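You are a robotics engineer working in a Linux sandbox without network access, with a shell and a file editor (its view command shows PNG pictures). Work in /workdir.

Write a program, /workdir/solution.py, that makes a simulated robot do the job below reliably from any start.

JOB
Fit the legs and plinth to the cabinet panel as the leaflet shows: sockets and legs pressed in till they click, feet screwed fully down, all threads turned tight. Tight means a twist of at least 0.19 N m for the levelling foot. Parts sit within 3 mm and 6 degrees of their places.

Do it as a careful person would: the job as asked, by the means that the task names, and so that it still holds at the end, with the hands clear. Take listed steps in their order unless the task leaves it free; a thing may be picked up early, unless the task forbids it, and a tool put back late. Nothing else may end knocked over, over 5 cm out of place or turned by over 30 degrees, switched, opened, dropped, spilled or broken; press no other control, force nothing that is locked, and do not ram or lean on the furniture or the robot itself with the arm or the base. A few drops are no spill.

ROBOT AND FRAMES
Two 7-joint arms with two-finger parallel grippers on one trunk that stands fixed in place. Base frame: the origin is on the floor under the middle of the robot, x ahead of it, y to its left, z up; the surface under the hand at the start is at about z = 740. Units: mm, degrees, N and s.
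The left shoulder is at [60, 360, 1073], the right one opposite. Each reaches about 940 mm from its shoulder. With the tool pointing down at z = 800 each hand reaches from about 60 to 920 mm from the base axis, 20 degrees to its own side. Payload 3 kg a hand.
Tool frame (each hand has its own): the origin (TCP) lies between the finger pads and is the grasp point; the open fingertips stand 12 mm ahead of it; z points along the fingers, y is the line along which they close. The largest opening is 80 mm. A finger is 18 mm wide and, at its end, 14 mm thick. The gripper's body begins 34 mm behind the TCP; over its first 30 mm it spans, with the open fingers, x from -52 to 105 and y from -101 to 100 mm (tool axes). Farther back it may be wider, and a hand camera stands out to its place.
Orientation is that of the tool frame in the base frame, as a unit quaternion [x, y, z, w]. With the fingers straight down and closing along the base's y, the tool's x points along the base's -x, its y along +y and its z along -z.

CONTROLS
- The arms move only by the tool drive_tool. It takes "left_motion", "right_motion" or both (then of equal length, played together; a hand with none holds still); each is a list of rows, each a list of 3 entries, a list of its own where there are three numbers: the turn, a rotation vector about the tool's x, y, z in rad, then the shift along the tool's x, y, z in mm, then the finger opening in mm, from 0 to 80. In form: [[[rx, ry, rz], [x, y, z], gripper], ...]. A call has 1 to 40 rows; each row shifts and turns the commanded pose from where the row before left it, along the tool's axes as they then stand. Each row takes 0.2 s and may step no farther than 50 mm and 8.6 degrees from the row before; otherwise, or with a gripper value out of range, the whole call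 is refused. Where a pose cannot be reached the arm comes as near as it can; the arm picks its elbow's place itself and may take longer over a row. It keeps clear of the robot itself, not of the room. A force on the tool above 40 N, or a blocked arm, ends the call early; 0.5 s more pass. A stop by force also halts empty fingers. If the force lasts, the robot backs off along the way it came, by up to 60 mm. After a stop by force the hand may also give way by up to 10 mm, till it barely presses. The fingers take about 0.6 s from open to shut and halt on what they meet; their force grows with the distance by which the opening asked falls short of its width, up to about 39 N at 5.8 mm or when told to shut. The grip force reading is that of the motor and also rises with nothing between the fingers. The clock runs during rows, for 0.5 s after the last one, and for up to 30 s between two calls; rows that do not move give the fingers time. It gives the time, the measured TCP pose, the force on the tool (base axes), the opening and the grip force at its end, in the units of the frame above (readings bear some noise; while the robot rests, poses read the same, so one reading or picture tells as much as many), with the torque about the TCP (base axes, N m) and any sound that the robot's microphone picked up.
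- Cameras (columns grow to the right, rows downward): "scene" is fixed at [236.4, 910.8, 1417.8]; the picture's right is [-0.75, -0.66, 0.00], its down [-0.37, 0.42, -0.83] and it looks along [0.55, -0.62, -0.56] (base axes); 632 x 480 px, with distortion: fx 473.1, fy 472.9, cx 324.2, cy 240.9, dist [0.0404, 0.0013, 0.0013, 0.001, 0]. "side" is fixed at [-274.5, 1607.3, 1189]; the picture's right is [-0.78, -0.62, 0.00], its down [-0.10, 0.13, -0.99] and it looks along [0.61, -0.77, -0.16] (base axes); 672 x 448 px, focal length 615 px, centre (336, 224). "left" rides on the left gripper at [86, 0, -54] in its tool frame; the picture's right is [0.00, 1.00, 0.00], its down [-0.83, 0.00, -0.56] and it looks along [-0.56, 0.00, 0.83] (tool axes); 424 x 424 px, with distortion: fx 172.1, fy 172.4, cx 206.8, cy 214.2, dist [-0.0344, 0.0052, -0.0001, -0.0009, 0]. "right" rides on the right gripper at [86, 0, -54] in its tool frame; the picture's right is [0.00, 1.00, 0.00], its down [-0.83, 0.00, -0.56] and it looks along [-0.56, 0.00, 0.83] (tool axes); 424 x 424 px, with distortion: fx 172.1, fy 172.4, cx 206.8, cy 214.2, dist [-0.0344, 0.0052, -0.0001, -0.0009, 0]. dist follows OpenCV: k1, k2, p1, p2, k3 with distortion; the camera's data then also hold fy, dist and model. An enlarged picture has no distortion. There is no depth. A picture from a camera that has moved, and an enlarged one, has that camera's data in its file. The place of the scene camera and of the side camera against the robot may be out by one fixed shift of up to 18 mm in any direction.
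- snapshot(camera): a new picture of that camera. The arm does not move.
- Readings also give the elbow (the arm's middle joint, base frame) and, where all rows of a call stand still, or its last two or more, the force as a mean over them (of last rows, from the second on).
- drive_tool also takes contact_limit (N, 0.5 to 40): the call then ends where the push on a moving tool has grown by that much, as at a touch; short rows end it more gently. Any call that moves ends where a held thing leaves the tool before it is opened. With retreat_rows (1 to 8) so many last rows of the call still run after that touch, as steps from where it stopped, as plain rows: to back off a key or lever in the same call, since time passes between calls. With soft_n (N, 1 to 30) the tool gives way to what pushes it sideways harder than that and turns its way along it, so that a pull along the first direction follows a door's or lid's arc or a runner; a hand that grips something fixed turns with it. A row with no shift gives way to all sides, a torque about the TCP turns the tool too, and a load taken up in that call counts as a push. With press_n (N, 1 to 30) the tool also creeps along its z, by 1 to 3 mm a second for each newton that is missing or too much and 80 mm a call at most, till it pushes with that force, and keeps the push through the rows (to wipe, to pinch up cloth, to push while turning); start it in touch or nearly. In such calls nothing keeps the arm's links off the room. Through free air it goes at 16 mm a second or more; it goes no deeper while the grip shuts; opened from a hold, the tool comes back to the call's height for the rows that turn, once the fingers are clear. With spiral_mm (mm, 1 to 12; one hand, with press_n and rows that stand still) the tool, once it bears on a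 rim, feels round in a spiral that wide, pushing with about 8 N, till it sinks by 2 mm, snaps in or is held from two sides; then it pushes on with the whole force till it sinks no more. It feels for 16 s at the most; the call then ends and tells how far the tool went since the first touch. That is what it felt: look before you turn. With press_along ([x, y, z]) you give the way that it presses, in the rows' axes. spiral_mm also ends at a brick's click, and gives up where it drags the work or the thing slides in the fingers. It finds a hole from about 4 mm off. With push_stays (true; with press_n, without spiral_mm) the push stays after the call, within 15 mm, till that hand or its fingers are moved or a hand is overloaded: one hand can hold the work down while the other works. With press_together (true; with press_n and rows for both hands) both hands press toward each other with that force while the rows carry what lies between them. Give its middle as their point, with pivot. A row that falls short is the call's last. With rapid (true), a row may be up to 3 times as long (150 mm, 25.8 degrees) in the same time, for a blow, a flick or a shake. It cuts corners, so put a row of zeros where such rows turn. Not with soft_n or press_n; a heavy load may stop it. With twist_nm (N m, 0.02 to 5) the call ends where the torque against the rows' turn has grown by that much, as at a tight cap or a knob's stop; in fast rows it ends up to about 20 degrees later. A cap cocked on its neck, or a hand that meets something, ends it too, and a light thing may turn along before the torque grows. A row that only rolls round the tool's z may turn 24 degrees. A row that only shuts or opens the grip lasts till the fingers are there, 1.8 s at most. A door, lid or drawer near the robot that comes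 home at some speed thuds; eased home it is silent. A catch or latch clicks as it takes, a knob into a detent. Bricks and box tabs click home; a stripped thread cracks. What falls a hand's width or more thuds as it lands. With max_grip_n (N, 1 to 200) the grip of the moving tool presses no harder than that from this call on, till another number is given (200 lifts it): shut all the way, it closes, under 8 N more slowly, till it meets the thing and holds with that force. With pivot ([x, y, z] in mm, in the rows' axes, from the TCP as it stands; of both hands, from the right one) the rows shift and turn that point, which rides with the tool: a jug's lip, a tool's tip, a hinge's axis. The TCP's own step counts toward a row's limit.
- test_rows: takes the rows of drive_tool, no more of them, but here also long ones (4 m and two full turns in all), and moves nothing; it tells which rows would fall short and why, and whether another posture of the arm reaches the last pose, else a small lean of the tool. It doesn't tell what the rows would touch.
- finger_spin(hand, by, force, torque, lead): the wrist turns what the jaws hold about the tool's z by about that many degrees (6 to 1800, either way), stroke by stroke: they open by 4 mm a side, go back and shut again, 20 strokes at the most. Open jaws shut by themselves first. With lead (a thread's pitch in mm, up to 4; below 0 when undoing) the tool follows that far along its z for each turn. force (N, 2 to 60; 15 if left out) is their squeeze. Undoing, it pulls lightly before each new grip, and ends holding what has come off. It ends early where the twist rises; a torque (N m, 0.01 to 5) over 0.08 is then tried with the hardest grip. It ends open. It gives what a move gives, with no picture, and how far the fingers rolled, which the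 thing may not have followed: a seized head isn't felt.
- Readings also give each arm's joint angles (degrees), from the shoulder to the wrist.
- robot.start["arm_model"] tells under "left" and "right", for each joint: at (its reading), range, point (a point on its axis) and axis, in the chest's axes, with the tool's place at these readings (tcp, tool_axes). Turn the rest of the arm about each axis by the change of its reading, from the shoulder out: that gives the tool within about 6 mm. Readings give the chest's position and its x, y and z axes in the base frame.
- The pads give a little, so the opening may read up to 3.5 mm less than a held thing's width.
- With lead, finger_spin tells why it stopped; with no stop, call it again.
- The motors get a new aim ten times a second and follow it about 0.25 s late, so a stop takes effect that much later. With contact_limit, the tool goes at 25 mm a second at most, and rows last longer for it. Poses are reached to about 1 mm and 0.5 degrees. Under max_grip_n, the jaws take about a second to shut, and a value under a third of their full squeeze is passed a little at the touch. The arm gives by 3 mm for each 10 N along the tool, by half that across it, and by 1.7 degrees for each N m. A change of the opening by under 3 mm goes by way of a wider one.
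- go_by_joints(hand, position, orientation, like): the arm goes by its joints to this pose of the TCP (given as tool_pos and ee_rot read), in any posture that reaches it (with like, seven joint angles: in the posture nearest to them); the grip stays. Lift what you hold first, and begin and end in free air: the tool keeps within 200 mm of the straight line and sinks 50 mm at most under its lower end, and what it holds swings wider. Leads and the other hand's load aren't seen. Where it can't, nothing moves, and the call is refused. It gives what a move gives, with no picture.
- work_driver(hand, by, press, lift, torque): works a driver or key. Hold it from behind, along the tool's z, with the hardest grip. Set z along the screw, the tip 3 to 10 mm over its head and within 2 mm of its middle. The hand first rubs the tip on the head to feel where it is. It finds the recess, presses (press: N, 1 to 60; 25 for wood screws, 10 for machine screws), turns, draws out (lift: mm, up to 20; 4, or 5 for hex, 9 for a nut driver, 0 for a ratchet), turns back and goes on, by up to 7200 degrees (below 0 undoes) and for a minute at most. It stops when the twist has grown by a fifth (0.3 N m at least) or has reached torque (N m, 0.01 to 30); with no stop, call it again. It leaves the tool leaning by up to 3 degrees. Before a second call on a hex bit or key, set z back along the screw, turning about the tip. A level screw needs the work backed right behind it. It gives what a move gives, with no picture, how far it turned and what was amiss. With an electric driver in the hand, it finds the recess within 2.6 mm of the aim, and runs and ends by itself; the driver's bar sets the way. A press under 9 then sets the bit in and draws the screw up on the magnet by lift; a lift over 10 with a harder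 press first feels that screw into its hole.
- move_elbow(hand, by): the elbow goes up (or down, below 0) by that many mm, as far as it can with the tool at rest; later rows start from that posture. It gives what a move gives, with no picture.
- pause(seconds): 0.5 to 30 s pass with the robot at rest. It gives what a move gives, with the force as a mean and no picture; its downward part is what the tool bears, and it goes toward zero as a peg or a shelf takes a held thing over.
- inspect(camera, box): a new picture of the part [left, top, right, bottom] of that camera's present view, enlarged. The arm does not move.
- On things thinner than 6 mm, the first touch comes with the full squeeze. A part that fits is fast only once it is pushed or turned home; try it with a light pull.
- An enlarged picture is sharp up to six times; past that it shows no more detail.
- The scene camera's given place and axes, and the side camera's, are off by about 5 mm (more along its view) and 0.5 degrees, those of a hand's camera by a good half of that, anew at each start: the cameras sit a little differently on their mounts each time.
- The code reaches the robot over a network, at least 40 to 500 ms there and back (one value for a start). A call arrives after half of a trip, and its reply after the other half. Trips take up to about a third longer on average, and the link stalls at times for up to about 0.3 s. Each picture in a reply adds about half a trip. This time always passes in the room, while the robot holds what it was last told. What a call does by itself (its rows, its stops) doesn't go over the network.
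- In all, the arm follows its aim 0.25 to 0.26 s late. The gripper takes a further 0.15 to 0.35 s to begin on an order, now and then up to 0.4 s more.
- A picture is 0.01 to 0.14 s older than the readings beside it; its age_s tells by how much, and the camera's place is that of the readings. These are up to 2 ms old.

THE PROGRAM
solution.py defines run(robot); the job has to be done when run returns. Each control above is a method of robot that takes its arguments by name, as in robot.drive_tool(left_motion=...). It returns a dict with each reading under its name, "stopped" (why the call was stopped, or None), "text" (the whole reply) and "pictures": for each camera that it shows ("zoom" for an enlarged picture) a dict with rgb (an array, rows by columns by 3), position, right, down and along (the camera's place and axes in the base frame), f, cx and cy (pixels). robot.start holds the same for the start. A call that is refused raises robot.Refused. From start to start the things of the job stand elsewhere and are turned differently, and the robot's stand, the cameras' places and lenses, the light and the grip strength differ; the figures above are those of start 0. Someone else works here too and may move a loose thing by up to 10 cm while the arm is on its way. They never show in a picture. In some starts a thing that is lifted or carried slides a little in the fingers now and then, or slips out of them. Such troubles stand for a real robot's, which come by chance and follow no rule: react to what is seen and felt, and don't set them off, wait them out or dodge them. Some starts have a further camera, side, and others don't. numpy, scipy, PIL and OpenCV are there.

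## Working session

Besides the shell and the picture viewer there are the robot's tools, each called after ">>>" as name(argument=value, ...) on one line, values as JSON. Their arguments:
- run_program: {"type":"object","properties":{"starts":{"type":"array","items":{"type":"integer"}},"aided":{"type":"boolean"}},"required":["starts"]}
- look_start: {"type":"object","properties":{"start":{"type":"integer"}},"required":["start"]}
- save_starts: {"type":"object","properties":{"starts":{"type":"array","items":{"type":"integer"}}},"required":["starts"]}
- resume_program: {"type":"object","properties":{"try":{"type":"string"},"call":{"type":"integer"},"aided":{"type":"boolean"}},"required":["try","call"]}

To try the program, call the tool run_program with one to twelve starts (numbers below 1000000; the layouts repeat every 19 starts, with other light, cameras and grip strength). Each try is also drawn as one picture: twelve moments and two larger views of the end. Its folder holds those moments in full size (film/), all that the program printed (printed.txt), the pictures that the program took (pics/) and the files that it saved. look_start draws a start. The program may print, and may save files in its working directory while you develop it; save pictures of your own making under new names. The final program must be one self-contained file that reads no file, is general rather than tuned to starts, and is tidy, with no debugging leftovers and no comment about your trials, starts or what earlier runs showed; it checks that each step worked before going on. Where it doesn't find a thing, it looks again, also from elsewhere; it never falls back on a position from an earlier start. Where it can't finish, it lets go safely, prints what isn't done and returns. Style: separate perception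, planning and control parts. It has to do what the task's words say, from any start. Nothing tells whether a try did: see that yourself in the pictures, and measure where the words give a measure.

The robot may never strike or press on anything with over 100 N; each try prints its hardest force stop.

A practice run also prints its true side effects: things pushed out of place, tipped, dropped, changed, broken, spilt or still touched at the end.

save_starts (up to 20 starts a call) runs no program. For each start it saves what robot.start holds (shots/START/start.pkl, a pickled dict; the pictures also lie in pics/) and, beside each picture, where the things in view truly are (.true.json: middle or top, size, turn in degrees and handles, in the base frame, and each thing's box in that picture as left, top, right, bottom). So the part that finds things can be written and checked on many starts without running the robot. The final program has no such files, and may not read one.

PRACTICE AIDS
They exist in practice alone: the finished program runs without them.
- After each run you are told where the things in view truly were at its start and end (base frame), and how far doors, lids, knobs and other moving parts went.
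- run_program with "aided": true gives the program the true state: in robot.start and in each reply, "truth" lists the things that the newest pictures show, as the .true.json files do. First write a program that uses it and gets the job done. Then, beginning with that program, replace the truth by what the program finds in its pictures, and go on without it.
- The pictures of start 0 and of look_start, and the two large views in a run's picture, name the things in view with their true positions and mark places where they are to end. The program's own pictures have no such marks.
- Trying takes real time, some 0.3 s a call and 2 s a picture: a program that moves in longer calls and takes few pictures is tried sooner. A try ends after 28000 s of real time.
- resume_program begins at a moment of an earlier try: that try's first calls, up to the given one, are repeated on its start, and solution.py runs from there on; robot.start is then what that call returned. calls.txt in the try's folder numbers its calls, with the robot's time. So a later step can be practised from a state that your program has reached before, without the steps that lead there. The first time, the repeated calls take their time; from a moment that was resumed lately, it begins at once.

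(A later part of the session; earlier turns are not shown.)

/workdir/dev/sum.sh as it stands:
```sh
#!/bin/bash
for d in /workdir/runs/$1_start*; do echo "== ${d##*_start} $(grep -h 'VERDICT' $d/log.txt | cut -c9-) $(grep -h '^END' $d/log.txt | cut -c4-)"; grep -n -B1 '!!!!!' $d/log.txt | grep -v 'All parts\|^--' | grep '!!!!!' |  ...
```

>>> run_program(starts=[142,143,144,145,146,147,148,149], aided=true)

```text
start 142: the program ran to its end; ended at 1539 s after 535 calls; force stops 0; side effects: none; picture: runs/033_start142/film.png
truly, at the start (base frame, mm): cabinet bottom panel middle [717.0, 208.0, 749.0], turned -101.0 degrees; plinth clip middle [634.0, -14.0, 749.0], turned -93.0 degrees; plinth clip middle [616.0, -117.0, 749.0], turned -91.0 degrees; cabinet plinth middle [732.0, -207.0, 816.0], turned -90.0 degrees; leg socket middle [611.0, 430.0, 767.0], turned -90.0 degrees; leg tube middle [613.0, 530.0, 806.0], turned -90.0 degrees; levelling foot middle [718.0, -20.0, 762.0], turned -92.0 degrees; leg socket middle [695.0, 430.0, 767.0], turned -90.0 degrees; leg tube middle [689.0, 530.0, 806.0], turned -90.0 degrees; levelling foot middle [696.0, -131.0, 762.0], turned -105.0 degrees; leg socket middle [779.0, 430.0, 767.0], turned -90.0 degrees; leg tube middle [765.0, 530.0, 806.0], turned -90.0 degrees; levelling foot middle [792.0, -14.0, 762.0], turned -84.0 degrees; leg socket middle [863.0, 430.0, 767.0], turned -90.0 degrees; leg tube middle [841.0, 530.0, 806.0], turned -90.0 degrees; levelling foot middle [887.0, -17.0, 762.0], turned -94.0 degrees
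truly, at the end (base frame, mm): cabinet bottom panel middle [696.0, 189.0, 749.0], turned 177.0 degrees; plinth clip middle [797.0, 113.0, 797.0], turned -93.0 degrees; plinth clip middle [587.0, 124.0, 797.0], turned -92.0 degrees; cabinet plinth middle [691.0, 86.0, 828.0], turned -93.0 degrees; leg socket middle [587.0, 133.0, 768.0], turned -3.0 degrees; leg tube middle [798.0, 120.0, 830.0], turned -92.0 degrees; levelling foot middle [798.0, 120.0, 886.0], turned -113.0 degrees; leg socket middle [806.0, 262.0, 768.0], turned 177.0 degrees; leg tube middle [806.0, 262.0, 830.0], turned -94.0 degrees; levelling foot middle [806.0, 263.0, 886.0], turned -27.0 degrees; leg socket middle [596.0, 274.0, 768.0], turned 177.0 degrees; leg tube middle [587.0, 133.0, 830.0], turned -92.0 degrees; levelling foot middle [587.0, 133.0, 886.0], turned -51.0 degrees; leg socket middle [798.0, 120.0, 768.0], turned 177.0 degrees; leg tube middle [597.0, 274.0, 830.0], turned -94.0 degrees; levelling foot middle [597.0, 273.0, 886.0], turned -59.0 degrees
foot 3: the foot is not where it was expected
All parts are fitted.

start 143: the program ran to its end; ended at 1684 s after 557 calls; force stops 0; side effects: none; picture: runs/033_start143/film.png
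truly, at the start (base frame, mm): cabinet bottom panel middle [778.0, 227.0, 749.0], turned -85.0 degrees; plinth clip middle [592.0, -29.0, 749.0], turned -65.0 degrees; plinth clip middle [623.0, -126.0, 749.0], turned -97.0 degrees; cabinet plinth middle [732.0, -207.0, 816.0], turned -90.0 degrees; leg socket middle [611.0, 430.0, 767.0], turned -90.0 degrees; leg tube middle [613.0, 530.0, 806.0], turned -90.0 degrees; levelling foot middle [707.0, 19.0, 762.0], turned -78.0 degrees; leg socket middle [695.0, 430.0, 767.0], turned -90.0 degrees; leg tube middle [689.0, 530.0, 806.0], turned -90.0 degrees; levelling foot middle [720.0, -139.0, 762.0], turned -95.0 degrees; leg socket middle [779.0, 430.0, 767.0], turned -90.0 degrees; leg tube middle [765.0, 530.0, 806.0], turned -90.0 degrees; levelling foot middle [868.0, -50.0, 762.0], turned -76.0 degrees; leg socket middle [863.0, 430.0, 767.0], turned -90.0 degrees; leg tube middle [841.0, 530.0, 806.0], turned -90.0 degrees; levelling foot middle [742.0, -61.0, 762.0], turned -93.0 degrees
truly, at the end (base frame, mm): cabinet bottom panel middle [688.0, 197.0, 749.0], turned 180.0 degrees; plinth clip middle [793.0, 127.0, 797.0], turned -90.0 degrees; plinth clip middle [583.0, 127.0, 797.0], turned -90.0 degrees; cabinet plinth middle [688.0, 95.0, 828.0], turned -90.0 degrees; leg socket middle [793.0, 135.0, 768.0], turned 0.0 degrees; leg tube middle [793.0, 135.0, 830.0], turned -90.0 degrees; levelling foot middle [793.0, 135.0, 885.0], turned -103.0 degrees; leg socket middle [793.0, 277.0, 768.0], turned 180.0 degrees; leg tube middle [793.0, 277.0, 830.0], turned -90.0 degrees; levelling foot middle [583.0, 135.0, 885.0], turned 30.0 degrees; leg socket middle [583.0, 277.0, 768.0], turned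 180.0 degrees; leg tube middle [583.0, 135.0, 830.0], turned -90.0 degrees; levelling foot middle [584.0, 277.0, 885.0], turned -40.0 degrees; leg socket middle [583.0, 135.0, 768.0], turned 180.0 degrees; leg tube middle [584.0, 277.0, 830.0], turned -90.0 degrees; levelling foot middle [793.0, 278.0, 886.0], turned -58.0 degrees
foot 2: the foot is not where it was expected
All parts are fitted.

start 144: the program ran to its end; ended at 1811 s after 562 calls; force stops 0; side effects: none; picture: runs/033_start144/film.png
truly, at the start (base frame, mm): cabinet bottom panel middle [759.0, 192.0, 749.0], turned -76.0 degrees; plinth clip middle [614.0, -32.0, 749.0], turned -105.0 degrees; plinth clip middle [611.0, -141.0, 749.0], turned -91.0 degrees; cabinet plinth middle [732.0, -207.0, 816.0], turned -90.0 degrees; leg socket middle [611.0, 430.0, 767.0], turned -90.0 degrees; leg tube middle [613.0, 530.0, 806.0], turned -90.0 degrees; levelling foot middle [701.0, -37.0, 762.0], turned -83.0 degrees; leg socket middle [695.0, 430.0, 767.0], turned -90.0 degrees; leg tube middle [689.0, 530.0, 806.0], turned -90.0 degrees; levelling foot middle [686.0, -133.0, 762.0], turned -73.0 degrees; leg socket middle [779.0, 430.0, 767.0], turned -90.0 degrees; leg tube middle [765.0, 530.0, 806.0], turned -90.0 degrees; levelling foot middle [793.0, -32.0, 762.0], turned -93.0 degrees; leg socket middle [863.0, 430.0, 767.0], turned -90.0 degrees; leg tube middle [841.0, 530.0, 806.0], turned -90.0 degrees; levelling foot middle [878.0, -143.0, 762.0], turned -88.0 degrees
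truly, at the end (base frame, mm): cabinet bottom panel middle [683.0, 184.0, 749.0], turned -175.0 degrees; plinth clip middle [794.0, 123.0, 797.0], turned -85.0 degrees; plinth clip middle [585.0, 106.0, 797.0], turned -85.0 degrees; cabinet plinth middle [692.0, 83.0, 828.0], turned -86.0 degrees; leg socket middle [793.0, 130.0, 768.0], turned 5.0 degrees; leg tube middle [793.0, 131.0, 830.0], turned -85.0 degrees; levelling foot middle [781.0, 273.0, 886.0], turned -41.0 degrees; leg socket middle [782.0, 272.0, 768.0], turned -175.0 degrees; leg tube middle [781.0, 272.0, 830.0], turned -87.0 degrees; levelling foot middle [794.0, 131.0, 886.0], turned -91.0 degrees; leg socket middle [572.0, 255.0, 768.0], turned -175.0 degrees; leg tube middle [584.0, 114.0, 830.0], turned -87.0 degrees; levelling foot middle [584.0, 114.0, 885.0], turned -51.0 degrees; leg socket middle [584.0, 114.0, 768.0], turned -175.0 degrees; leg tube middle [572.0, 255.0, 830.0], turned -85.0 degrees; levelling foot middle [572.0, 255.0, 886.0], turned -46.0 degrees
the plinth: the socket is not where it was expected
All parts are fitted.

start 145: the program ran to its end; ended at 2138 s after 709 calls; force stops 1, the hardest at 40 N; side effects: none; picture: runs/033_start145/film.png
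truly, at the start (base frame, mm): cabinet bottom panel middle [795.0, 231.0, 749.0], turned -90.0 degrees; plinth clip middle [604.0, 92.0, 749.0], turned -90.0 degrees; plinth clip middle [606.0, -17.0, 749.0], turned -93.0 degrees; cabinet plinth middle [732.0, -207.0, 816.0], turned -90.0 degrees; leg socket middle [611.0, 430.0, 767.0], turned -90.0 degrees; leg tube middle [613.0, 530.0, 806.0], turned -90.0 degrees; levelling foot middle [705.0, -19.0, 762.0], turned -91.0 degrees; leg socket middle [695.0, 430.0, 767.0], turned -90.0 degrees; leg tube middle [689.0, 530.0, 806.0], turned -90.0 degrees; levelling foot middle [713.0, -123.0, 762.0], turned -111.0 degrees; leg socket middle [779.0, 430.0, 767.0], turned -90.0 degrees; leg tube middle [765.0, 530.0, 806.0], turned -90.0 degrees; levelling foot middle [842.0, 23.0, 762.0], turned -93.0 degrees; leg socket middle [863.0, 430.0, 767.0], turned -90.0 degrees; leg tube middle [841.0, 530.0, 806.0], turned -90.0 degrees; levelling foot middle [873.0, -63.0, 762.0], turned -86.0 degrees
truly, at the end (base frame, mm): cabinet bottom panel middle [690.0, 193.0, 749.0], turned 178.0 degrees; plinth clip middle [584.0, 127.0, 797.0], turned -92.0 degrees; plinth clip middle [794.0, 119.0, 797.0], turned -92.0 degrees; cabinet plinth middle [688.0, 90.0, 828.0], turned -92.0 degrees; leg socket middle [798.0, 270.0, 768.0], turned -2.0 degrees; leg tube middle [794.0, 128.0, 830.0], turned -92.0 degrees; levelling foot middle [799.0, 270.0, 886.0], turned 93.0 degrees; leg socket middle [588.0, 277.0, 768.0], turned -2.0 degrees; leg tube middle [799.0, 270.0, 830.0], turned -91.0 degrees; levelling foot middle [584.0, 135.0, 885.0], turned -46.0 degrees; leg socket middle [794.0, 128.0, 768.0], turned 178.0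 degrees; leg tube middle [584.0, 135.0, 830.0], turned -92.0 degrees; levelling foot middle [794.0, 128.0, 886.0], turned -125.0 degrees; leg socket middle [584.0, 135.0, 768.0], turned 178.0 degrees; leg tube middle [588.0, 276.0, 830.0], turned -92.0 degrees; levelling foot middle [588.0, 276.0, 885.0], turned -83.0 degrees
the first socket: the socket slipped out of the fingers
the first socket: the socket did not go in
socket 1: the socket slipped out of the fingers
foot 3: the foot is not where it was expected
foot 3: a foot is not in sight
All parts are fitted.

start 146: the program ran to its end; ended at 1485 s after 505 calls; force stops 0; side effects: none; picture: runs/033_start146/film.png
truly, at the start (base frame, mm): cabinet bottom panel middle [762.0, 216.0, 749.0], turned -85.0 degrees; plinth clip middle [605.0, -16.0, 749.0], turned -84.0 degrees; plinth clip middle [599.0, -135.0, 749.0], turned -78.0 degrees; cabinet plinth middle [732.0, -207.0, 816.0], turned -90.0 degrees; leg socket middle [611.0, 430.0, 767.0], turned -90.0 degrees; leg tube middle [613.0, 530.0, 806.0], turned -90.0 degrees; levelling foot middle [710.0, -21.0, 762.0], turned -101.0 degrees; leg socket middle [695.0, 430.0, 767.0], turned -90.0 degrees; leg tube middle [689.0, 530.0, 806.0], turned -90.0 degrees; levelling foot middle [700.0, -132.0, 762.0], turned -111.0 degrees; leg socket middle [779.0, 430.0, 767.0], turned -90.0 degrees; leg tube middle [765.0, 530.0, 806.0], turned -90.0 degrees; levelling foot middle [869.0, 2.0, 762.0], turned -112.0 degrees; leg socket middle [863.0, 430.0, 767.0], turned -90.0 degrees; leg tube middle [841.0, 530.0, 806.0], turned -90.0 degrees; levelling foot middle [803.0, -144.0, 762.0], turned -116.0 degrees
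truly, at the end (base frame, mm): cabinet bottom panel middle [690.0, 194.0, 749.0], turned 179.0 degrees; plinth clip middle [794.0, 123.0, 797.0], turned -91.0 degrees; plinth clip middle [584.0, 127.0, 797.0], turned -91.0 degrees; cabinet plinth middle [688.0, 93.0, 828.0], turned -91.0 degrees; leg socket middle [586.0, 276.0, 768.0], turned -1.0 degrees; leg tube middle [794.0, 131.0, 830.0], turned -90.0 degrees; levelling foot middle [794.0, 131.0, 885.0], turned -64.0 degrees; leg socket middle [797.0, 273.0, 768.0], turned 179.0 degrees; leg tube middle [797.0, 273.0, 830.0], turned -91.0 degrees; levelling foot middle [798.0, 273.0, 886.0], turned -55.0 degrees; leg socket middle [794.0, 131.0, 768.0], turned 179.0 degrees; leg tube middle [584.0, 134.0, 830.0], turned -91.0 degrees; levelling foot middle [584.0, 135.0, 886.0], turned -80.0 degrees; leg socket middle [584.0, 134.0, 768.0], turned 179.0 degrees; leg tube middle [587.0, 276.0, 830.0], turned -91.0 degrees; levelling foot middle [587.0, 276.0, 886.0], turned -19.0 degrees
All parts are fitted.

start 147: the program ran to its end; ended at 1582 s after 537 calls; force stops 0; side effects: none; picture: runs/033_start147/film.png
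truly, at the start (base frame, mm): cabinet bottom panel middle [797.0, 216.0, 749.0], turned -93.0 degrees; plinth clip middle [595.0, -13.0, 749.0], turned -115.0 degrees; plinth clip middle [644.0, -128.0, 749.0], turned -87.0 degrees; cabinet plinth middle [732.0, -207.0, 816.0], turned -90.0 degrees; leg socket middle [611.0, 430.0, 767.0], turned -90.0 degrees; leg tube middle [613.0, 530.0, 806.0], turned -90.0 degrees; levelling foot middle [700.0, -38.0, 762.0], turned -105.0 degrees; leg socket middle [695.0, 430.0, 767.0], turned -90.0 degrees; leg tube middle [689.0, 530.0, 806.0], turned -90.0 degrees; levelling foot middle [716.0, -115.0, 762.0], turned -91.0 degrees; leg socket middle [779.0, 430.0, 767.0], turned -90.0 degrees; leg tube middle [765.0, 530.0, 806.0], turned -90.0 degrees; levelling foot middle [816.0, -35.0, 762.0], turned -102.0 degrees; leg socket middle [863.0, 430.0, 767.0], turned -90.0 degrees; leg tube middle [841.0, 530.0, 806.0], turned -90.0 degrees; levelling foot middle [810.0, -124.0, 762.0], turned -96.0 degrees
truly, at the end (base frame, mm): cabinet bottom panel middle [686.0, 196.0, 749.0], turned 179.0 degrees; plinth clip middle [791.0, 126.0, 797.0], turned -88.0 degrees; plinth clip middle [581.0, 128.0, 797.0], turned -88.0 degrees; cabinet plinth middle [687.0, 95.0, 828.0], turned -91.0 degrees; leg socket middle [582.0, 278.0, 768.0], turned -1.0 degrees; leg tube middle [791.0, 133.0, 830.0], turned -91.0 degrees; levelling foot middle [791.0, 133.0, 885.0], turned -7.0 degrees; leg socket middle [793.0, 275.0, 768.0], turned 179.0 degrees; leg tube middle [792.0, 275.0, 830.0], turned -90.0 degrees; levelling foot middle [792.0, 275.0, 885.0], turned -58.0 degrees; leg socket middle [791.0, 133.0, 768.0], turned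 179.0 degrees; leg tube middle [581.0, 136.0, 830.0], turned -90.0 degrees; levelling foot middle [581.0, 136.0, 885.0], turned -64.0 degrees; leg socket middle [581.0, 136.0, 768.0], turned 179.0 degrees; leg tube middle [583.0, 278.0, 830.0], turned -91.0 degrees; levelling foot middle [583.0, 278.0, 885.0], turned -58.0 degrees
foot 3: the foot is not where it was expected
All parts are fitted.

start 148: the program ran to its end; ended at 1611 s after 507 calls; force stops 0; side effects: none; picture: runs/033_start148/film.png
truly, at the start (base frame, mm): cabinet bottom panel middle [775.0, 194.0, 749.0], turned -77.0 degrees; plinth clip middle [595.0, -29.0, 749.0], turned -94.0 degrees; plinth clip middle [614.0, -126.0, 749.0], turned -100.0 degrees; cabinet plinth middle [732.0, -207.0, 816.0], turned -90.0 degrees; leg socket middle [611.0, 430.0, 767.0], turned -90.0 degrees; leg tube middle [613.0, 530.0, 806.0], turned -90.0 degrees; levelling foot middle [680.0, -28.0, 762.0], turned -95.0 degrees; leg socket middle [695.0, 430.0, 767.0], turned -90.0 degrees; leg tube middle [689.0, 530.0, 806.0], turned -90.0 degrees; levelling foot middle [698.0, -112.0, 762.0], turned -83.0 degrees; leg socket middle [779.0, 430.0, 767.0], turned -90.0 degrees; leg tube middle [765.0, 530.0, 806.0], turned -90.0 degrees; levelling foot middle [805.0, -35.0, 762.0], turned -70.0 degrees; leg socket middle [863.0, 430.0, 767.0], turned -90.0 degrees; leg tube middle [841.0, 530.0, 806.0], turned -90.0 degrees; levelling foot middle [892.0, -73.0, 762.0], turned -119.0 degrees
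truly, at the end (base frame, mm): cabinet bottom panel middle [692.0, 194.0, 749.0], turned 180.0 degrees; plinth clip middle [797.0, 124.0, 797.0], turned -90.0 degrees; plinth clip middle [587.0, 125.0, 797.0], turned -90.0 degrees; cabinet plinth middle [692.0, 93.0, 828.0], turned -90.0 degrees; leg socket middle [587.0, 274.0, 768.0], turned 0.0 degrees; leg tube middle [797.0, 132.0, 830.0], turned -90.0 degrees; levelling foot middle [797.0, 132.0, 885.0], turned -59.0 degrees; leg socket middle [797.0, 274.0, 768.0], turned 180.0 degrees; leg tube middle [798.0, 274.0, 830.0], turned -90.0 degrees; levelling foot middle [798.0, 274.0, 886.0], turned -49.0 degrees; leg socket middle [797.0, 132.0, 768.0], turned 180.0 degrees; leg tube middle [587.0, 133.0, 830.0], turned -91.0 degrees; levelling foot middle [587.0, 133.0, 885.0], turned -37.0 degrees; leg socket middle [587.0, 132.0, 768.0], turned 180.0 degrees; leg tube middle [587.0, 274.0, 830.0], turned -91.0 degrees; levelling foot middle [587.0, 274.0, 886.0], turned -84.0 degrees
clip 4: the plinth slipped out of the fingers
All parts are fitted.

start 149: the program ran to its end; ended at 2053 s after 679 calls; force stops 0; side effects: none; picture: runs/033_start149/film.png
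truly, at the start (base frame, mm): cabinet bottom panel middle [741.0, 190.0, 749.0], turned -98.0 degrees; plinth clip middle [578.0, -42.0, 749.0], turned -87.0 degrees; plinth clip middle [599.0, -135.0, 749.0], turned -77.0 degrees; cabinet plinth middle [732.0, -207.0, 816.0], turned -90.0 degrees; leg socket middle [611.0, 430.0, 767.0], turned -90.0 degrees; leg tube middle [613.0, 530.0, 806.0], turned -90.0 degrees; levelling foot middle [706.0, -34.0, 762.0], turned -66.0 degrees; leg socket middle [695.0, 430.0, 767.0], turned -90.0 degrees; leg tube middle [689.0, 530.0, 806.0], turned -90.0 degrees; levelling foot middle [706.0, -124.0, 762.0], turned -72.0 degrees; leg socket middle [779.0, 430.0, 767.0], turned -90.0 degrees; leg tube middle [765.0, 530.0, 806.0], turned -90.0 degrees; levelling foot middle [871.0, -28.0, 762.0], turned -118.0 degrees; leg socket middle [863.0, 430.0, 767.0], turned -90.0 degrees; leg tube middle [841.0, 530.0, 806.0], turned -90.0 degrees; levelling foot middle [862.0, -135.0, 762.0], turned -96.0 degrees
truly, at the end (base frame, mm): cabinet bottom panel middle [696.0, 193.0, 749.0], turned 177.0 degrees; plinth clip middle [797.0, 118.0, 797.0], turned -93.0 degrees; plinth clip middle [587.0, 130.0, 797.0], turned -93.0 degrees; cabinet plinth middle [690.0, 92.0, 828.0], turned -93.0 degrees; leg socket middle [587.0, 137.0, 768.0], turned -3.0 degrees; leg tube middle [797.0, 125.0, 830.0], turned -94.0 degrees; levelling foot middle [797.0, 125.0, 885.0], turned -17.0 degrees; leg socket middle [805.0, 267.0, 768.0], turned 177.0 degrees; leg tube middle [805.0, 267.0, 830.0], turned -93.0 degrees; levelling foot middle [805.0, 267.0, 885.0], turned -11.0 degrees; leg socket middle [596.0, 278.0, 768.0], turned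 177.0 degrees; leg tube middle [587.0, 137.0, 830.0], turned -93.0 degrees; levelling foot middle [587.0, 137.0, 886.0], turned -86.0 degrees; leg socket middle [797.0, 125.0, 768.0], turned 177.0 degrees; leg tube middle [596.0, 278.0, 830.0], turned -92.0 degrees; levelling foot middle [595.0, 278.0, 886.0], turned -59.0 degrees
socket 2: the socket slipped out of the fingers
socket 2: the socket did not go in
foot 4: the foot slipped out of the fingers
All parts are fitted.
```

```bash
cd /workdir; bash dev/sum.sh 033; for s in 142 143 144 145 146 147 148 149; do echo == $s; awk '/===== the plinth/{f=1} f' runs/033_start$s/log.txt | grep "locate socket\|watch" | cut -c1-150 | sed -n '1,2p;$p'; done; awk '/===== the plinth/{f=1} f' runs/033_start144/log.txt | grep "locate socket"| cut -c1-150
```

```text
== 142 socket:4 1.7 tube:4 1.7 clip:2 0.8 foot:4 2.2 cabinet_plinth:1 1.2 clip yaws [0, 1]  call 534 clock 1538.4 cpu 171
348:!!!!! foot 3: the foot is not where it was expected
== 143 socket:4 0.3 tube:4 1.0 clip:2 0.0 foot:4 1.1 cabinet_plinth:1 0.0 clip yaws [0, 0]  call 556 clock 1684.2 cpu 187
484:!!!!! foot 2: the foot is not where it was expected
== 144 socket:4 1.6 tube:4 0.9 clip:2 1.0 foot:4 1.2 cabinet_plinth:1 0.6 clip yaws [0, 0]  call 561 clock 1810.8 cpu 205
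540:!!!!! the plinth: the socket is not where it was expected
== 145 socket:4 1.4 tube:4 1.5 clip:2 1.6 foot:4 1.5 cabinet_plinth:1 1.9 clip yaws [0, 0]  call 708 clock 2137.6 cpu 281
38:!!!!! the first socket: the socket slipped out of the fingers
107:!!!!! the first socket: the socket did not go in
226:!!!!! socket 1: the socket slipped out of the fingers
493:!!!!! foot 3: the foot is not where it was expected
515:!!!!! foot 3: a foot is not in sight
== 146 socket:4 1.1 tube:4 1.0 clip:2 1.2 foot:4 1.9 cabinet_plinth:1 1.0 clip yaws [0, 0]  call 504 clock 1484.9 cpu 155
== 147 socket:4 1.4 tube:4 1.4 clip:2 2.2 foot:4 1.5 cabinet_plinth:1 2.9 clip yaws [3, 3]  call 536 clock 1582.1 cpu 181
353:!!!!! foot 3: the foot is not where it was expected
== 148 socket:4 0.3 tube:4 1.0 clip:2 1.0 foot:4 1.1 cabinet_plinth:1 1.0 clip yaws [0, 0]  call 506 clock 1610.4 cpu 173
317:!!!!! clip 4: the plinth slipped out of the fingers
== 149 socket:4 1.0 tube:4 1.0 clip:2 1.5 foot:4 1.1 cabinet_plinth:1 1.1 clip yaws [0, 0]  call 678 clock 2052.8 cpu 236
126:!!!!! socket 2: the socket slipped out of the fingers
211:!!!!! socket 2: the socket did not go in
561:!!!!! foot 4: the foot slipped out of the fingers
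== 142
 515   locate socket [798.13 119.76 787.72] d[-3.43 -5.87  0.  ] yaw177.7 dang0.0 tilt0.0 q0.39 est-true [ 0.13 -0.24 -0.78] yaw 0.7 truetilt 0
 516   locate socket [587.66 132.15 787.72] d[-4.06 -1.77  0.  ] yaw177.7 dang0.0 tilt0.0 q0.36 est-true [ 0.66 -0.85 -0.78] yaw 0.7 truetilt 0
   watch [690.14  84.22 899.12] [-0.41  0.    1.6 ] [ 0.    0.03 -0.  ] est-true [-0.73  1.21  1.12] yaw -0.2 truetilt 0
== 143
 537   locate socket [793.22 134.49 788.13] d[-0.82 -0.12  0.  ] yaw179.8 dang0.0 tilt0.0 q0.51 est-true [ 0.22 -0.51 -0.37] yaw -0.2 truetilt 0
 538   locate socket [583.6  135.19 788.13] d[-0.44 -0.15  0.  ] yaw179.8 dang0.0 tilt0.0 q0.50 est-true [ 0.6   0.19 -0.37] yaw -0.2 truetilt 0
   watch [687.46  92.32 897.67] [-0.91  0.   -0.26] [ 0.  -0.2 -0. ] est-true [-0.3   0.32 -0.33] yaw -0.1 truetilt 0
== 144
 513   locate socket [793.08 131.11 787.44] d[-1.32 -1.35  0.  ] yaw-174.4 dang0.0 tilt0.0 q0.27 est-true [ 0.08  1.11 -1.06] yaw 0.6 truetilt 0
 540   locate socket [793.25 131.01 787.44] d[0.81 0.75 0.  ] yaw-175.5 dang0.0 tilt0.0 q0.34 est-true [ 0.25  1.01 -1.06] yaw -0.5 truetilt 0
   watch [691.85  80.   897.75] [-0.37  0.    0.51] [-0.   -0.22 -0.  ] est-true [-0.12 -0.01 -0.25] yaw 0.5 truetilt 0
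== 145
 689   locate socket [794.62 127.44 788.04] d[-1.75 -4.21  0.  ] yaw179.2 dang0.0 tilt0.0 q0.37 est-true [ 0.62 -0.56 -0.46] yaw 1.2 truetilt 0
 690   locate socket [584.54 134.48 788.04] d[-1.85 -0.21  0.  ] yaw179.2 dang0.0 tilt0.0 q0.41 est-true [ 0.54 -0.52 -0.46] yaw 1.2 truetilt 0
   watch [689.05  88.62 898.87] [0.83 0.   1.03] [-0.   -0.07 -0.  ] est-true [1.24 1.62 0.87] yaw 0.2 truetilt 0
== 146
 487   locate socket [794.66 131.03 787.98] d[-0.85 -1.63  0.  ] yaw179.8 dang0.0 tilt0.0 q0.48 est-true [ 0.66  0.03 -0.52] yaw 0.8 truetilt 0
 488   locate socket [584.62 134.23 787.98] d[-0.89  0.7   0.  ] yaw179.8 dang0.0 tilt0.0 q0.39 est-true [ 0.62  0.23 -0.52] yaw 0.8 truetilt 0
   watch [688.16  89.47 897.17] [-0.92  0.01 -0.61] [ 0.    0.08 -0.  ] est-true [ 0.11 -0.53 -0.83] yaw 0.3 truetilt 0
== 147
 517   locate socket [792.43 132.06 788.15] d[ 0.45 -2.26  0.  ] yaw179.4 dang0.0 tilt0.0 q0.45 est-true [ 1.43 -0.94 -0.35] yaw 0.4 truetilt 0
 518   locate socket [582.31 135.88 788.15] d[ 0.32 -0.47  0.  ] yaw179.4 dang0.0 tilt0.0 q0.42 est-true [ 1.31 -0.12 -0.35] yaw 0.4 truetilt 0
   watch [687.48  91.91 898.76] [ 0.58 -0.01  0.8 ] [-0.   -0.28  0.  ] est-true [ 0.86 -0.09  0.76] yaw 0.4 truetilt 0
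== 148
 487   locate socket [797.35 130.39 787.61] d[ 0.29 -0.91  0.  ] yaw179.8 dang0.0 tilt0.0 q0.59 est-true [ 0.35 -1.61 -0.89] yaw -0.2 truetilt 0
 488   locate socket [587.29 132.03 787.61] d[ 0.23 -0.18  0.  ] yaw179.8 dang0.0 tilt0.0 q0.53 est-true [ 0.29  0.03 -0.89] yaw -0.2 truetilt 0
   watch [691.84  89.09 897.72] [-0.23  0.    0.3 ] [ 0.   -0.21 -0.  ] est-true [ 0.11 -0.91 -0.28] yaw -0.3 truetilt 0
== 149
 661   locate socket [798.18 125.28 787.79] d[-1.77 -3.69  0.  ] yaw178.3 dang0.0 tilt0.0 q0.34 est-true [ 1.18  0.28 -0.71] yaw 1.3 truetilt 0
 662   locate socket [587.97 136.33 787.79] d[-2.07  1.01  0.  ] yaw178.3 dang0.0 tilt0.0 q0.37 est-true [ 0.97 -0.67 -0.71] yaw 1.3 truetilt 0
   watch [690.21  88.93 897.9 ] [-0.57  0.05  0.3 ] [0.   0.05 0.  ] est-true [ 0.31 -0.07 -0.1 ] yaw -0.1 truetilt 0
 513   locate socket [793.08 131.11 787.44] d[-1.32 -1.35  0.  ] yaw-174.4 dang0.0 tilt0.0 q0.27 est-true [ 0.08  1.11 -1.06] yaw 0.6 truetilt 0
 540   locate socket [793.25 131.01 787.44] d[0.81 0.75 0.  ] yaw-175.5 dang0.0 tilt0.0 q0.34 est-true [ 0.25  1.01 -1.06] yaw -0.5 truetilt 0
 541   locate socket [584.54 113.21 787.44] d[ 1.46 -0.62  0.  ] yaw-175.5 dang0.0 tilt0.0 q0.41 est-true [ 0.54 -0.79 -1.06] yaw -0.5 truetilt 0
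```

```bash
cd /workdir; for s in 145 149; do grep -m1 -B70 "did not go in" runs/033_start$s/log.txt | grep -v "^ *[0-9]* [lr] n[23] " | cut -c1-190; echo; done; grep -B12 -A8 "plinth slipped" runs/033_start148/log.txt | cut -c1-200
```

```text
  44 l n29 [714.2 127.1 864.9] y-90 l0.0 e[0.5 0.5 0.1] a0.2 F[-0.3  0.2 -0.4] w0.2 j[-18,52,48,-44] 4 
!!!!! the first socket: the socket slipped out of the fingers
  46 l n9 [714.7 127.6 985. ] y-90 l0.2 e[-0.9 -1.9  0.1] a0.1 F[-0.4 -0.2  0.1] w11.9 j[-21,44,55,-37] 
  47 l n16 [ 760.6  230.7 1033.8] y0 l0.0 e[-2.4 -1.8  0.9] a0.2 F[ 0.2  0.4 -1.2] w11.9 j[-18,38,40,-24] 
  48   locate panel [795.38 230.71 757.84] d[0.71 0.03 0.  ] yaw-90.3 dang0.0 tilt0.0 q0.82 est-true [ 0.38 -0.29 -0.16] yaw -0.3 truetilt 0
   TRUTH panel[795,231,749]y-90t0 clip[604,92,749]y-90t0 clip[606,-17,749]y-93t0 plinth[732,-207,816]y-90t0 socket[715,129,779]y91t0 tube[613,530,806]y-90t0 foot[705,-19,762]y-91t0 socket[69
  50 l n12 [680. 590. 990.] y40 l0.0 e[ 3.5 -0.2  0.8] a0.3 F[0.6 0.  0. ] w79.9 j[-45,27,30,-15] 
  52 l n7 [780. 450. 990.] y40 l0.0 e[-2.7 -0.7 -0.3] a0.2 F[ 0.1 -0.1  0.7] w79.9 j[-29,40,30,-20] 
  54 l n8 [700. 270. 990.] y40 l0.0 e[-2.7 -0.3 -3.5] a0.2 F[0.  0.6 0.2] w79.9 j[-24,25,36,-17] 
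  56 l n14 [ 600.  700. 1040.] y0 l0.0 e[ 2.1 -3.1  0.1] a0.4 F[ 0.2 -0.2  0. ] w79.9 j[-59,19,30,-11] 
  57 r n16 [680.  50. 990.] y40 l0.0 e[ 1.   1.5 -1.5] a0.3 F[-0.6  1.  -0.4] w80.2 j[25,42,13,-9] 
  59 r n6 [760. -50. 990.] y40 l0.0 e[ 0.7  0.6 -0.3] a0.3 F[ 0.5 -0.1 -0.6] w80.2 j[18,48,11,-8] 
  61 r n6 [640. -60. 990.] y40 l0.0 e[0.9 0.4 4.5] a0.2 F[0.3 0.6 0.5] w80.2 j[16,23,13,-6] 
   STRAYS socket [716. 133. 760.]
  63 r n14 [ 690. -480. 1040.] y-0 l0.0 e[ 0.7 -1.2  0. ] a0.2 F[ 0.  -0.5  0.3] w80.2 j[-7,18,-4,1] 
  64 l n18 [731.5 229.9 962. ] y-99 l22.0 e[-0.8  1.9 -1. ] a0.2 F[0.3 0.6 0.3] w79.9 j[-35,43,52,-12] 
  66 l n15 [623.3 165.1 962. ] y-19 l22.0 e[-1.1  1.3  2.4] a0.2 F[-0.4  0.1  0.1] w79.9 j[-14,11,32,-16] 
  68 l n15 [668.3  47.3 962. ] y61 l22.0 e[ 0.9 -0.2 -0.3] a0.3 F[0.3 0.7 0.1] w79.9 j[21,32,14,-33] 
   TUMBLED socket [715.88 129.72 778.97] tilt 0.9 q 0.61 est-true [ 0.88  0.72 -0.03] yaw -0.6 truetilt 0
   stock plinth[ 732 -210  886]y-0t0 socket[695 430 788]y90t0 socket[778 429 788]y90t0 socket[862 429 788]y90t0 leg[689 530 868]y0t0 leg[840 530 868]y0t0 leg[766 530 868]y0t0 leg[614 530 868
   PICK left socket [716. 130. 779.] final
  70 l n14 [715.9 129.7 847.5] y0 l0.0 e[-0.7  1.8  1.6] a0.1 F[ 0.2  0.3 -0.6] w56.0 j[-2,44,26,-23] 
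  71   locate socket [715.53 129.65 799.47] d[-0.36 -0.07  0.  ] yaw-179.3 dang0.3 tilt0.0 q0.73 est-true [ 0.53  0.65 -0.03] yaw -0.3 truetilt 0
  74 l n5 [715.5 129.7 795.5] y1 l0.0 e[-0.6 -1.5 -0.5] a0.1 F[-0.4  0.4  0.2] w56.0 j[0,50,23,-25] 6 
  77   locate_held socket [715.59 129.73 819.7 ] d[ 0.05  0.82 -0.18] yaw-179.3 dang0.4 tilt0.3 q0.66 est-true [0.49 0.66 0.2 ] yaw -0.3 truetilt 0
  78 l n14 [714.9 126.7 864.6] y-90 l0.1 e[-2.4 -2.4  1.6] a0.3 F[ 0.5  0.1 -0.6] w33.4 j[-13,48,41,-36] 4 
  79   locate_held socket [713.36 123.92 870.84] d[0.84 0.27 0.16] yaw89.7 dang0.3 tilt0.5 q0.72 est-true [1.2  0.03 0.34] yaw -0.3 truetilt 0
  80   locate hole pair [715.53 125.81 757.84] d[ 0.62 -0.26  0.  ] yaw-90.3 dang0.0 tilt0.0 q0.95 
  81 l n6 [714.7 126.2 816.4] y-90 l0.4 e[ 0.6  1.  -1.2] a0.2 F[ 0.3 -0.5  0. ] w33.4 j[-12,54,39,-40] 
  85 l n10 [714.7 126.2 783.4] y-90 l0.4 e[ 1.4  1.1 11.5] a0.1 F[ 0.1 -0.3  0. ] w33.4 j[-11,56,38,-41] 7 row 5 (left hand): CONTACT
  92 l n10 [716.  126.2 783.4] y-90 l0.4 e[ 1.3 -0.4 11.5] a0.2 F[-0.4 -0.2  0.7] w33.4 j[-11,56,38,-41] 7 row 7 (left hand): CONTACT
  99 l n10 [713.4 126.2 783.4] y-90 l0.4 e[ 0.9  0.1 11.6] a0.1 F[0.  0.1 0.3] w33.4 j[-11,55,38,-40] 7 row 6 (left hand): CONTACT
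 105 l n10 [714.7 127.5 783.4] y-90 l0.4 e[ 1.7 -0.1 11.5] a0.1 F[ 0.2 -0.3  1.2] w33.4 j[-11,55,37,-40] 7 row 3 (left hand): CONTACT
 111 l n10 [714.7 124.9 783.4] y-90 l0.4 e[ 0.7 -0.3 11.7] a0.1 F[0.8 0.4 1.1] w33.4 j[-10,55,37,-40] 7 row 6 (left hand): CONTACT
 117 l n4 [715.7 124.9 830. ] y-90 l0.4 e[-1.2 -1.  -1.7] a0.1 F[ 0.  -0.2 -1.1] w33.4 j[-12,52,39,-38] 
!!!!! the first socket: the socket did not go in

 151 l n15 [732.7 451.8 961.7] y-80 l22.0 e[ 1.1 -1.5 -1.6] a0.2 F[ 0.3  0.  -0.5] w79.9 j[-43,36,36,2] 
 153 l n15 [650.9 355.7 961.7] y-0 l22.0 e[-1.1 -0.4 -0.5] a0.2 F[ 0.4  0.  -1. ] w79.9 j[-18,9,17,-8] 
 155 l n15 [731.2 258.5 961.7] y80 l22.0 e[-1.5 -0.7  0.8] a0.3 F[ 1.1 -0.3  0. ] w79.9 j[11,30,3,-27] 
   TUMBLED socket [745.57 355.84 763.43] tilt 111.7 q 0.55 est-true [-0.43  0.84  0.43] yaw -0.5 truetilt 112
   stock plinth[ 733 -210  885]y0t0 socket[861 431 788]y90t0 leg[840 531 868]y0t0 leg[689 530 868]y0t0 leg[765 530 868]y0t0 leg[612 530 868]y0t0 clip[578 -34 758]y-88t0 clip[ 597 -127  758]y
   RELAY socket [746. 356. 763.] t112 ('L', 'y84 l20', 53, '->', [685.0, 678.0, 784.0], 'y114 l52', 40, 25) 5s
   PICK left socket [746. 356. 763.] 
 157 l n7 [743.4 336.7 836.1] y84 l20.0 e[-1.2  2.3 -0.3] a0.1 F[-0.8  0.3  0.7] w72.9 j[7,41,-2,-26] 
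 158   locate socket [743.62 336.21 755.86] d[ 0.22 -0.7   0.  ] yaw85.9 dang1.4 tilt111.7 q0.60 est-true [-0.67  0.19  0.43] yaw 0.9 truetilt 112
 162 l n8 [745.7 358.8 773.5] y85 l20.0 e[ 1.3  0.3 -0.4] a0.0 F[ 0.8 -0.1  0.3] w72.9 j[5,49,-2,-28] 6 
 165 l n25 [675.8 699.6 795.9] y114 l51.7 e[ 1.9 -0.7  0.8] a0.3 F[ 0.  -0.1 -0.5] w53.6 j[-58,64,27,26] 4 
 168 l n20 [675.8 699.6 760.9] y114 l51.7 e[-0.6 -0.1  6. ] a0.2 F[-0.6  0.2  0.7] w53.6 j[-57,68,26,26] 3 row 19 (left hand): CONTACT
 170 l n5 [657.5 741.8 803.3] y114 l51.7 e[ 0.6 -0.5 -1.4] a0.2 F[-0.1  0.4  0.1] w72.5 j[-59,66,25,26] 
 171 l n29 [618.9 767.2 970.8] y-52 l22.0 e[-0.6  1.1 -1.2] a0.3 F[ 0.2 -0.4 -0.3] w79.3 j[-80,43,50,-11] 
 173 l n15 [592.8 643.8 970.8] y28 l22.0 e[-0.2 -1.5  1.6] a0.2 F[ 1.  -0.4  0.4] w79.3 j[-58,11,29,-14] 
 175 l n15 [709.7 596.6 970.8] y108 l22.0 e[-1.2 -0.8 -1.3] a0.4 F[ 0.2  0.4 -1. ] w79.3 j[-24,32,11,-31] 
   TUMBLED socket [668.6  713.3  761.04] tilt 0.8 q 0.53 est-true [0.6  1.3  0.04] yaw 0.1 truetilt 0
   PICK left socket [669. 713. 761.] final
 177 l n18 [668.6 713.3 829.5] y25 l0.0 e[ 0.7 -1.6  2. ] a0.3 F[-0.2 -0.7  0.2] w55.3 j[-51,48,26,-25] 
 178   locate socket [668.23 713.41 781.54] d[-0.37  0.12  0.  ] yaw25.0 dang0.0 tilt0.0 q0.67 est-true [0.23 1.41 0.04] yaw 0.0 truetilt 0
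 182 l n5 [668.2 713.4 777.5] y25 l0.0 e[-0.4 -0.2 -0.9] a0.3 F[-0.1  0.1 -0.9] w55.3 j[-49,54,23,-26] 6 
 185   locate_held socket [667.12 715.64 800.51] d[ 0.19  1.04 -1.33] yaw25.1 dang0.8 tilt0.8 q0.72 est-true [-0.13  1.49  0.01] yaw 0.1 truetilt 1
 186 l n33 [592.1 273.6 863.9] y-1 l0.1 e[-0.4 -0.5 -4.6] a0.3 F[0.2 1.1 0.6] w33.5 j[-34,25,42,-29] 4 
 187   locate_held socket [592.41 273.9  863.16] d[ 0.25  0.79 -1.08] yaw-1.4 dang1.1 tilt1.0 q0.73 est-true [0.07 0.79 0.66] yaw 0.6 truetilt 1
 188   locate hole pair [593.42 274.33 757.59] d[0.81 0.79 0.  ] yaw178.6 dang0.0 tilt0.0 q0.92 
 189 l n6 [592.8 273.6 816.9] y-1 l1.0 e[ 0.1 -0.5  0.6] a0.4 F[-0.3  0.7 -1.1] w33.5 j[-29,30,36,-36] 
 193 l n10 [592.8 273.6 783.9] y-1 l1.0 e[ 0.2 -0.2 11.6] a0.4 F[-0.7 -0.5 -0.8] w33.5 j[-27,33,33,-37] 7 row 3 (left hand): CONTACT
 198 l n10 [594.1 273.6 783.9] y-1 l1.0 e[-0.8 -0.6 11.3] a0.2 F[ 0.3 -0.7  0. ] w33.5 j[-27,33,33,-37] 7 row 4 (left hand): CONTACT
 204 l n10 [591.5 273.6 783.9] y-1 l1.0 e[-0.3  0.1 11.5] a0.2 F[-0.9 -0.6 -0.2] w33.5 j[-27,32,33,-37] 7 row 4 (left hand): CONTACT
 210 l n10 [592.8 274.9 783.9] y-1 l1.0 e[ 0.6 -0.5 11.6] a0.2 F[ 0.2 -0.3 -1.1] w33.5 j[-26,33,32,-37] 7 row 5 (left hand): CONTACT
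 215 l n10 [592.8 272.3 783.9] y-1 l1.0 e[ 1.7  0.9 11.4] a0.2 F[ 0.1 -0.2  0.4] w33.5 j[-26,33,32,-36] 7 row 6 (left hand): CONTACT
 220 l n4 [594.4 273.2 830.2] y-1 l1.0 e[ 0.7  0.3 -1. ] a0.2 F[-0.1 -0.7 -0.8] w33.5 j[-29,28,36,-32] 
!!!!! socket 2: the socket did not go in

   RELAY clip [ 615. -117.  748.] t0 None 6s
   PICK right plinth [ 732. -210.  815.] final
 298 l n18 [ 600.  700. 1040.] y-0 l0.0 e[1.8 0.7 0.5] a0.3 F[-0.7 -0.3 -0.2] w50.1 j[-49,18,19,-7] 
 299 r n12 [ 731.6 -209.9  933.2] y-0 l0.0 e[-1.  -1.3  0.2] a0.4 F[-0.2  0.   0.5] w50.0 j[10,32,3,-2] 
 300   locate plinth [ 733.05 -209.3   885.23] d[1.45 0.58 0.  ] yaw-0.2 dang0.0 tilt0.0 q0.78 est-true [ 1.06  0.7  -0.77] yaw -0.2 truetilt 0
 301 r n3 [ 731.6 -209.3  913.2] y-0 l0.0 e[-0.4 -0.5  0.5] a0.3 F[ 0.5 -0.3  0.4] w50.0 j[10,34,3,-2] 
 302 r n3 [ 731.6 -209.3  902.2] y-0 l0.0 e[-0.4 -0.5  0.5] a0.2 F[0.  0.1 0.7] w50.0 j[10,35,3,-2] 
 303 r n7 [ 731.6 -209.3  869.2] y-0 l0.0 e[ 0.2  1.1 -0.8] a0.2 F[ 0.9  0.7 -0.6] w50.0 j[10,38,3,-2] 6 
 304 r n2 [ 731.6 -209.3  869.2] y-0 l0.0 e[ 0.2  0.7 -0.7] a0.4 F[ 0. -1. -0.] w11.9 j[10,38,3,-3] 
 305 r n3 [ 731.6 -209.3  889.2] y-0 l0.0 e[-0.6  0.9 -0.8] a0.2 F[-0.4 -0.5 -3.7] w11.9 j[10,36,3,-2] 
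 306   locate_held plinth [ 732.8  -207.4   905.03] d[ 2.   1.  -0.2] yaw-0.5 dang0.1 tilt0.1 q0.63 est-true [ 1.72  0.57 -0.97] yaw -0.5 truetilt 0
 307 r n12 [ 731.8 -359.9  890.6] y-0 l0.1 e[-0.6 94.9  1.6] a0.2 F[0.5 0.4 0.5] w0.0 j[6,34,2,-2] 4 row 6 (right hand): CONTACT
!!!!! clip 4: the plinth slipped out of the fingers
 308 r n2 [ 731.2 -265.   892.2] y-0 l0.0 e[-0.1 -1.   0.6] a0.0 F[0.3 0.  0.8] w12.0 j[6,34,2,-2] 
 309 r n9 [ 731.2 -265.  1000. ] y-0 l0.0 e[ 0.1 -0.1  1. ] a0.0 F[-0.4 -0.4  0.2] w12.0 j[6,26,2,-1] 
 310 r n8 [ 690. -480. 1040.] y-0 l0.0 e[-0.2 -0.5 -0.1] a0.3 F[-0.2  0.2 -0.3] w12.0 j[-8,18,-4,1] 
 311 l n15 [ 659.4  194.5 1033.4] y-0 l0.0 e[ 1.6 -0.3  0.4] a0.3 F[0.2 0.  0.6] w50.1 j[-17,18,36,-12] 
 312   locate panel [692.5  193.54 757.41] d[-1.04 -0.95  0.  ] yaw179.8 dang0.4 tilt0.0 q0.63 est-true [ 0.5  -0.46 -0.59] yaw -0.2 truetilt 0
   TRUTH panel[692,194,749]y180t0 clip[797,124,797]y-91t0 clip[614,-126,749]y-100t0 plinth[731,-249,810]y-90t0 socket[588,274,768]y0t0 tube[797,132,830]y-90t0 foot[680,-28,762]y-95t0 socket[798,274,76
 314 l n9 [680. 450. 990.] y-40 l0.0 e[-0.8  0.7 -0.3] a0.3 F[ 0.7 -0.7  0.8] w80.1 j[-38,21,32,-13] 
 316 l n7 [780. 310. 990.] y-40 l0.0 e[-1.2 -1.9 -1.6] a0.4 F[-0.2  0.8  0.1] w80.1 j[-18,39,30,-20] 
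```

```bash
cd /workdir; sed -n 486,545p runs/033_start145/log.txt | grep -v "^ *[0-9]* [lr] n" | cut -c1-620
```

```text
 490   locate clip [584.27 132.95 805.84] d[-1.58  0.89  0.  ] yaw-89.9 dang0.7 tilt0.0 q0.48 est-true [-0.72 -0.05 -0.16] yaw 1.1 truetilt 0
===== foot 3 call 490 clock 1245.7 cpu 175
   PICK left foot [589. 792. 762.] final
 492   locate foot [586.39 793.71 783.84] d[-3.07  1.66  0.  ] yaw0.1 dang0.0 tilt0.0 q0.06 est-true [-12.61  51.71  -0.16] yaw 7.1 truetilt 0
!!!!! foot 3: the foot is not where it was expected
 495   locate panel [690.58 193.04 757.84] d[-0.89  0.02  0.  ] yaw179.2 dang0.3 tilt0.0 q0.58 est-true [-0.42  0.04 -0.16] yaw 0.2 truetilt 0
   TRUTH panel[691,193,749]y179t0 clip[585,125,797]y-91t0 clip[795,121,797]y-90t1 plinth[732,-207,816]y-90t0 socket[797,272,768]y-1t0 tube[795,129,830]y-91t1 foot[705,-19,762]y-91t0 socket[587,275,768]y-1t0 tube[797,272,830]y-90t0 foot[713,-123,762]y-111t0 socket[795,130,768]y179t1 tube[585,133,830]y-91t0 foot[599,742,762]y-97t0 socket[585,132,768]y179t0 tube[587,275,830]y-91t0 foot[873,-63,762]y-86t0
   STRAYS foot [ 794. -494.  760.]
   TUMBLED foot [ 826.39 -533.07  778.04] tilt 116.3 q -0.27 est-true [ 113.39 -410.07   16.04] yaw -37.8 truetilt 0
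!!!!! foot 3: a foot is not in sight
 526   locate panel [690.5  193.11 757.84] d[-0.08  0.07  0.  ] yaw179.2 dang0.0 tilt0.0 q0.59 est-true [-0.5   0.11 -0.16] yaw 0.2 truetilt 0
   TRUTH panel[691,193,749]y179t0 clip[585,125,797]y-91t0 clip[795,121,797]y-90t1 plinth[732,-207,816]y-90t0 socket[797,272,768]y-1t0 tube[795,129,830]y-91t1 foot[705,-19,762]y-91t0 socket[587,275,768]y-1t0 tube[797,272,830]y-90t0 foot[713,-123,762]y-111t0 socket[795,130,768]y179t1 tube[585,133,830]y-91t0 foot[599,742,762]y-97t0 socket[585,132,768]y179t0 tube[587,275,830]y-91t0 foot[873,-63,762]y-86t0
   STRAYS foot [602. 751. 760.]
   TUMBLED foot [599.02 742.69 761.97] tilt 0.5 q 0.67 est-true [ 0.02  0.69 -0.03] yaw -15.0 truetilt 0
   stock plinth[ 732 -210  886]y-0t0 foot[ 712 -123  784]y0t0 foot[704 -19 784]y0t0 foot[873 -63 784]y0t0 foot[599 743 784]y158t0
   PICK left foot [599. 743. 762.] final
 549   locate foot [599.16 743.09 783.97] d[0.14 0.4  0.  ] yaw158.0 dang0.0 tilt0.0 q0.60 est-true [ 0.16  1.09 -0.03] yaw -15.0 truetilt 0
 555   locate_held foot [600.01 742.44 803.21] d[-0.3   0.89 -0.16] yaw158.0 dang0.3 tilt0.4 q0.67 est-true [0.08 1.55 0.21] yaw -15.0 truetilt 0
 558   locate_held foot [792.12 128.49 981.74] d[0.15 0.72 0.37] yaw119.1 dang0.1 tilt0.3 q0.70 est-true [ 1.11  0.6  -0.26] yaw -14.9 truetilt 0
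 559   locate leg [796.44 129.73 890.84] d[1.85 0.13 0.  ] yaw179.2 dang0.0 tilt0.0 q0.56 est-true [ 1.44  0.73 -0.66] yaw 0.2 truetilt 1
```

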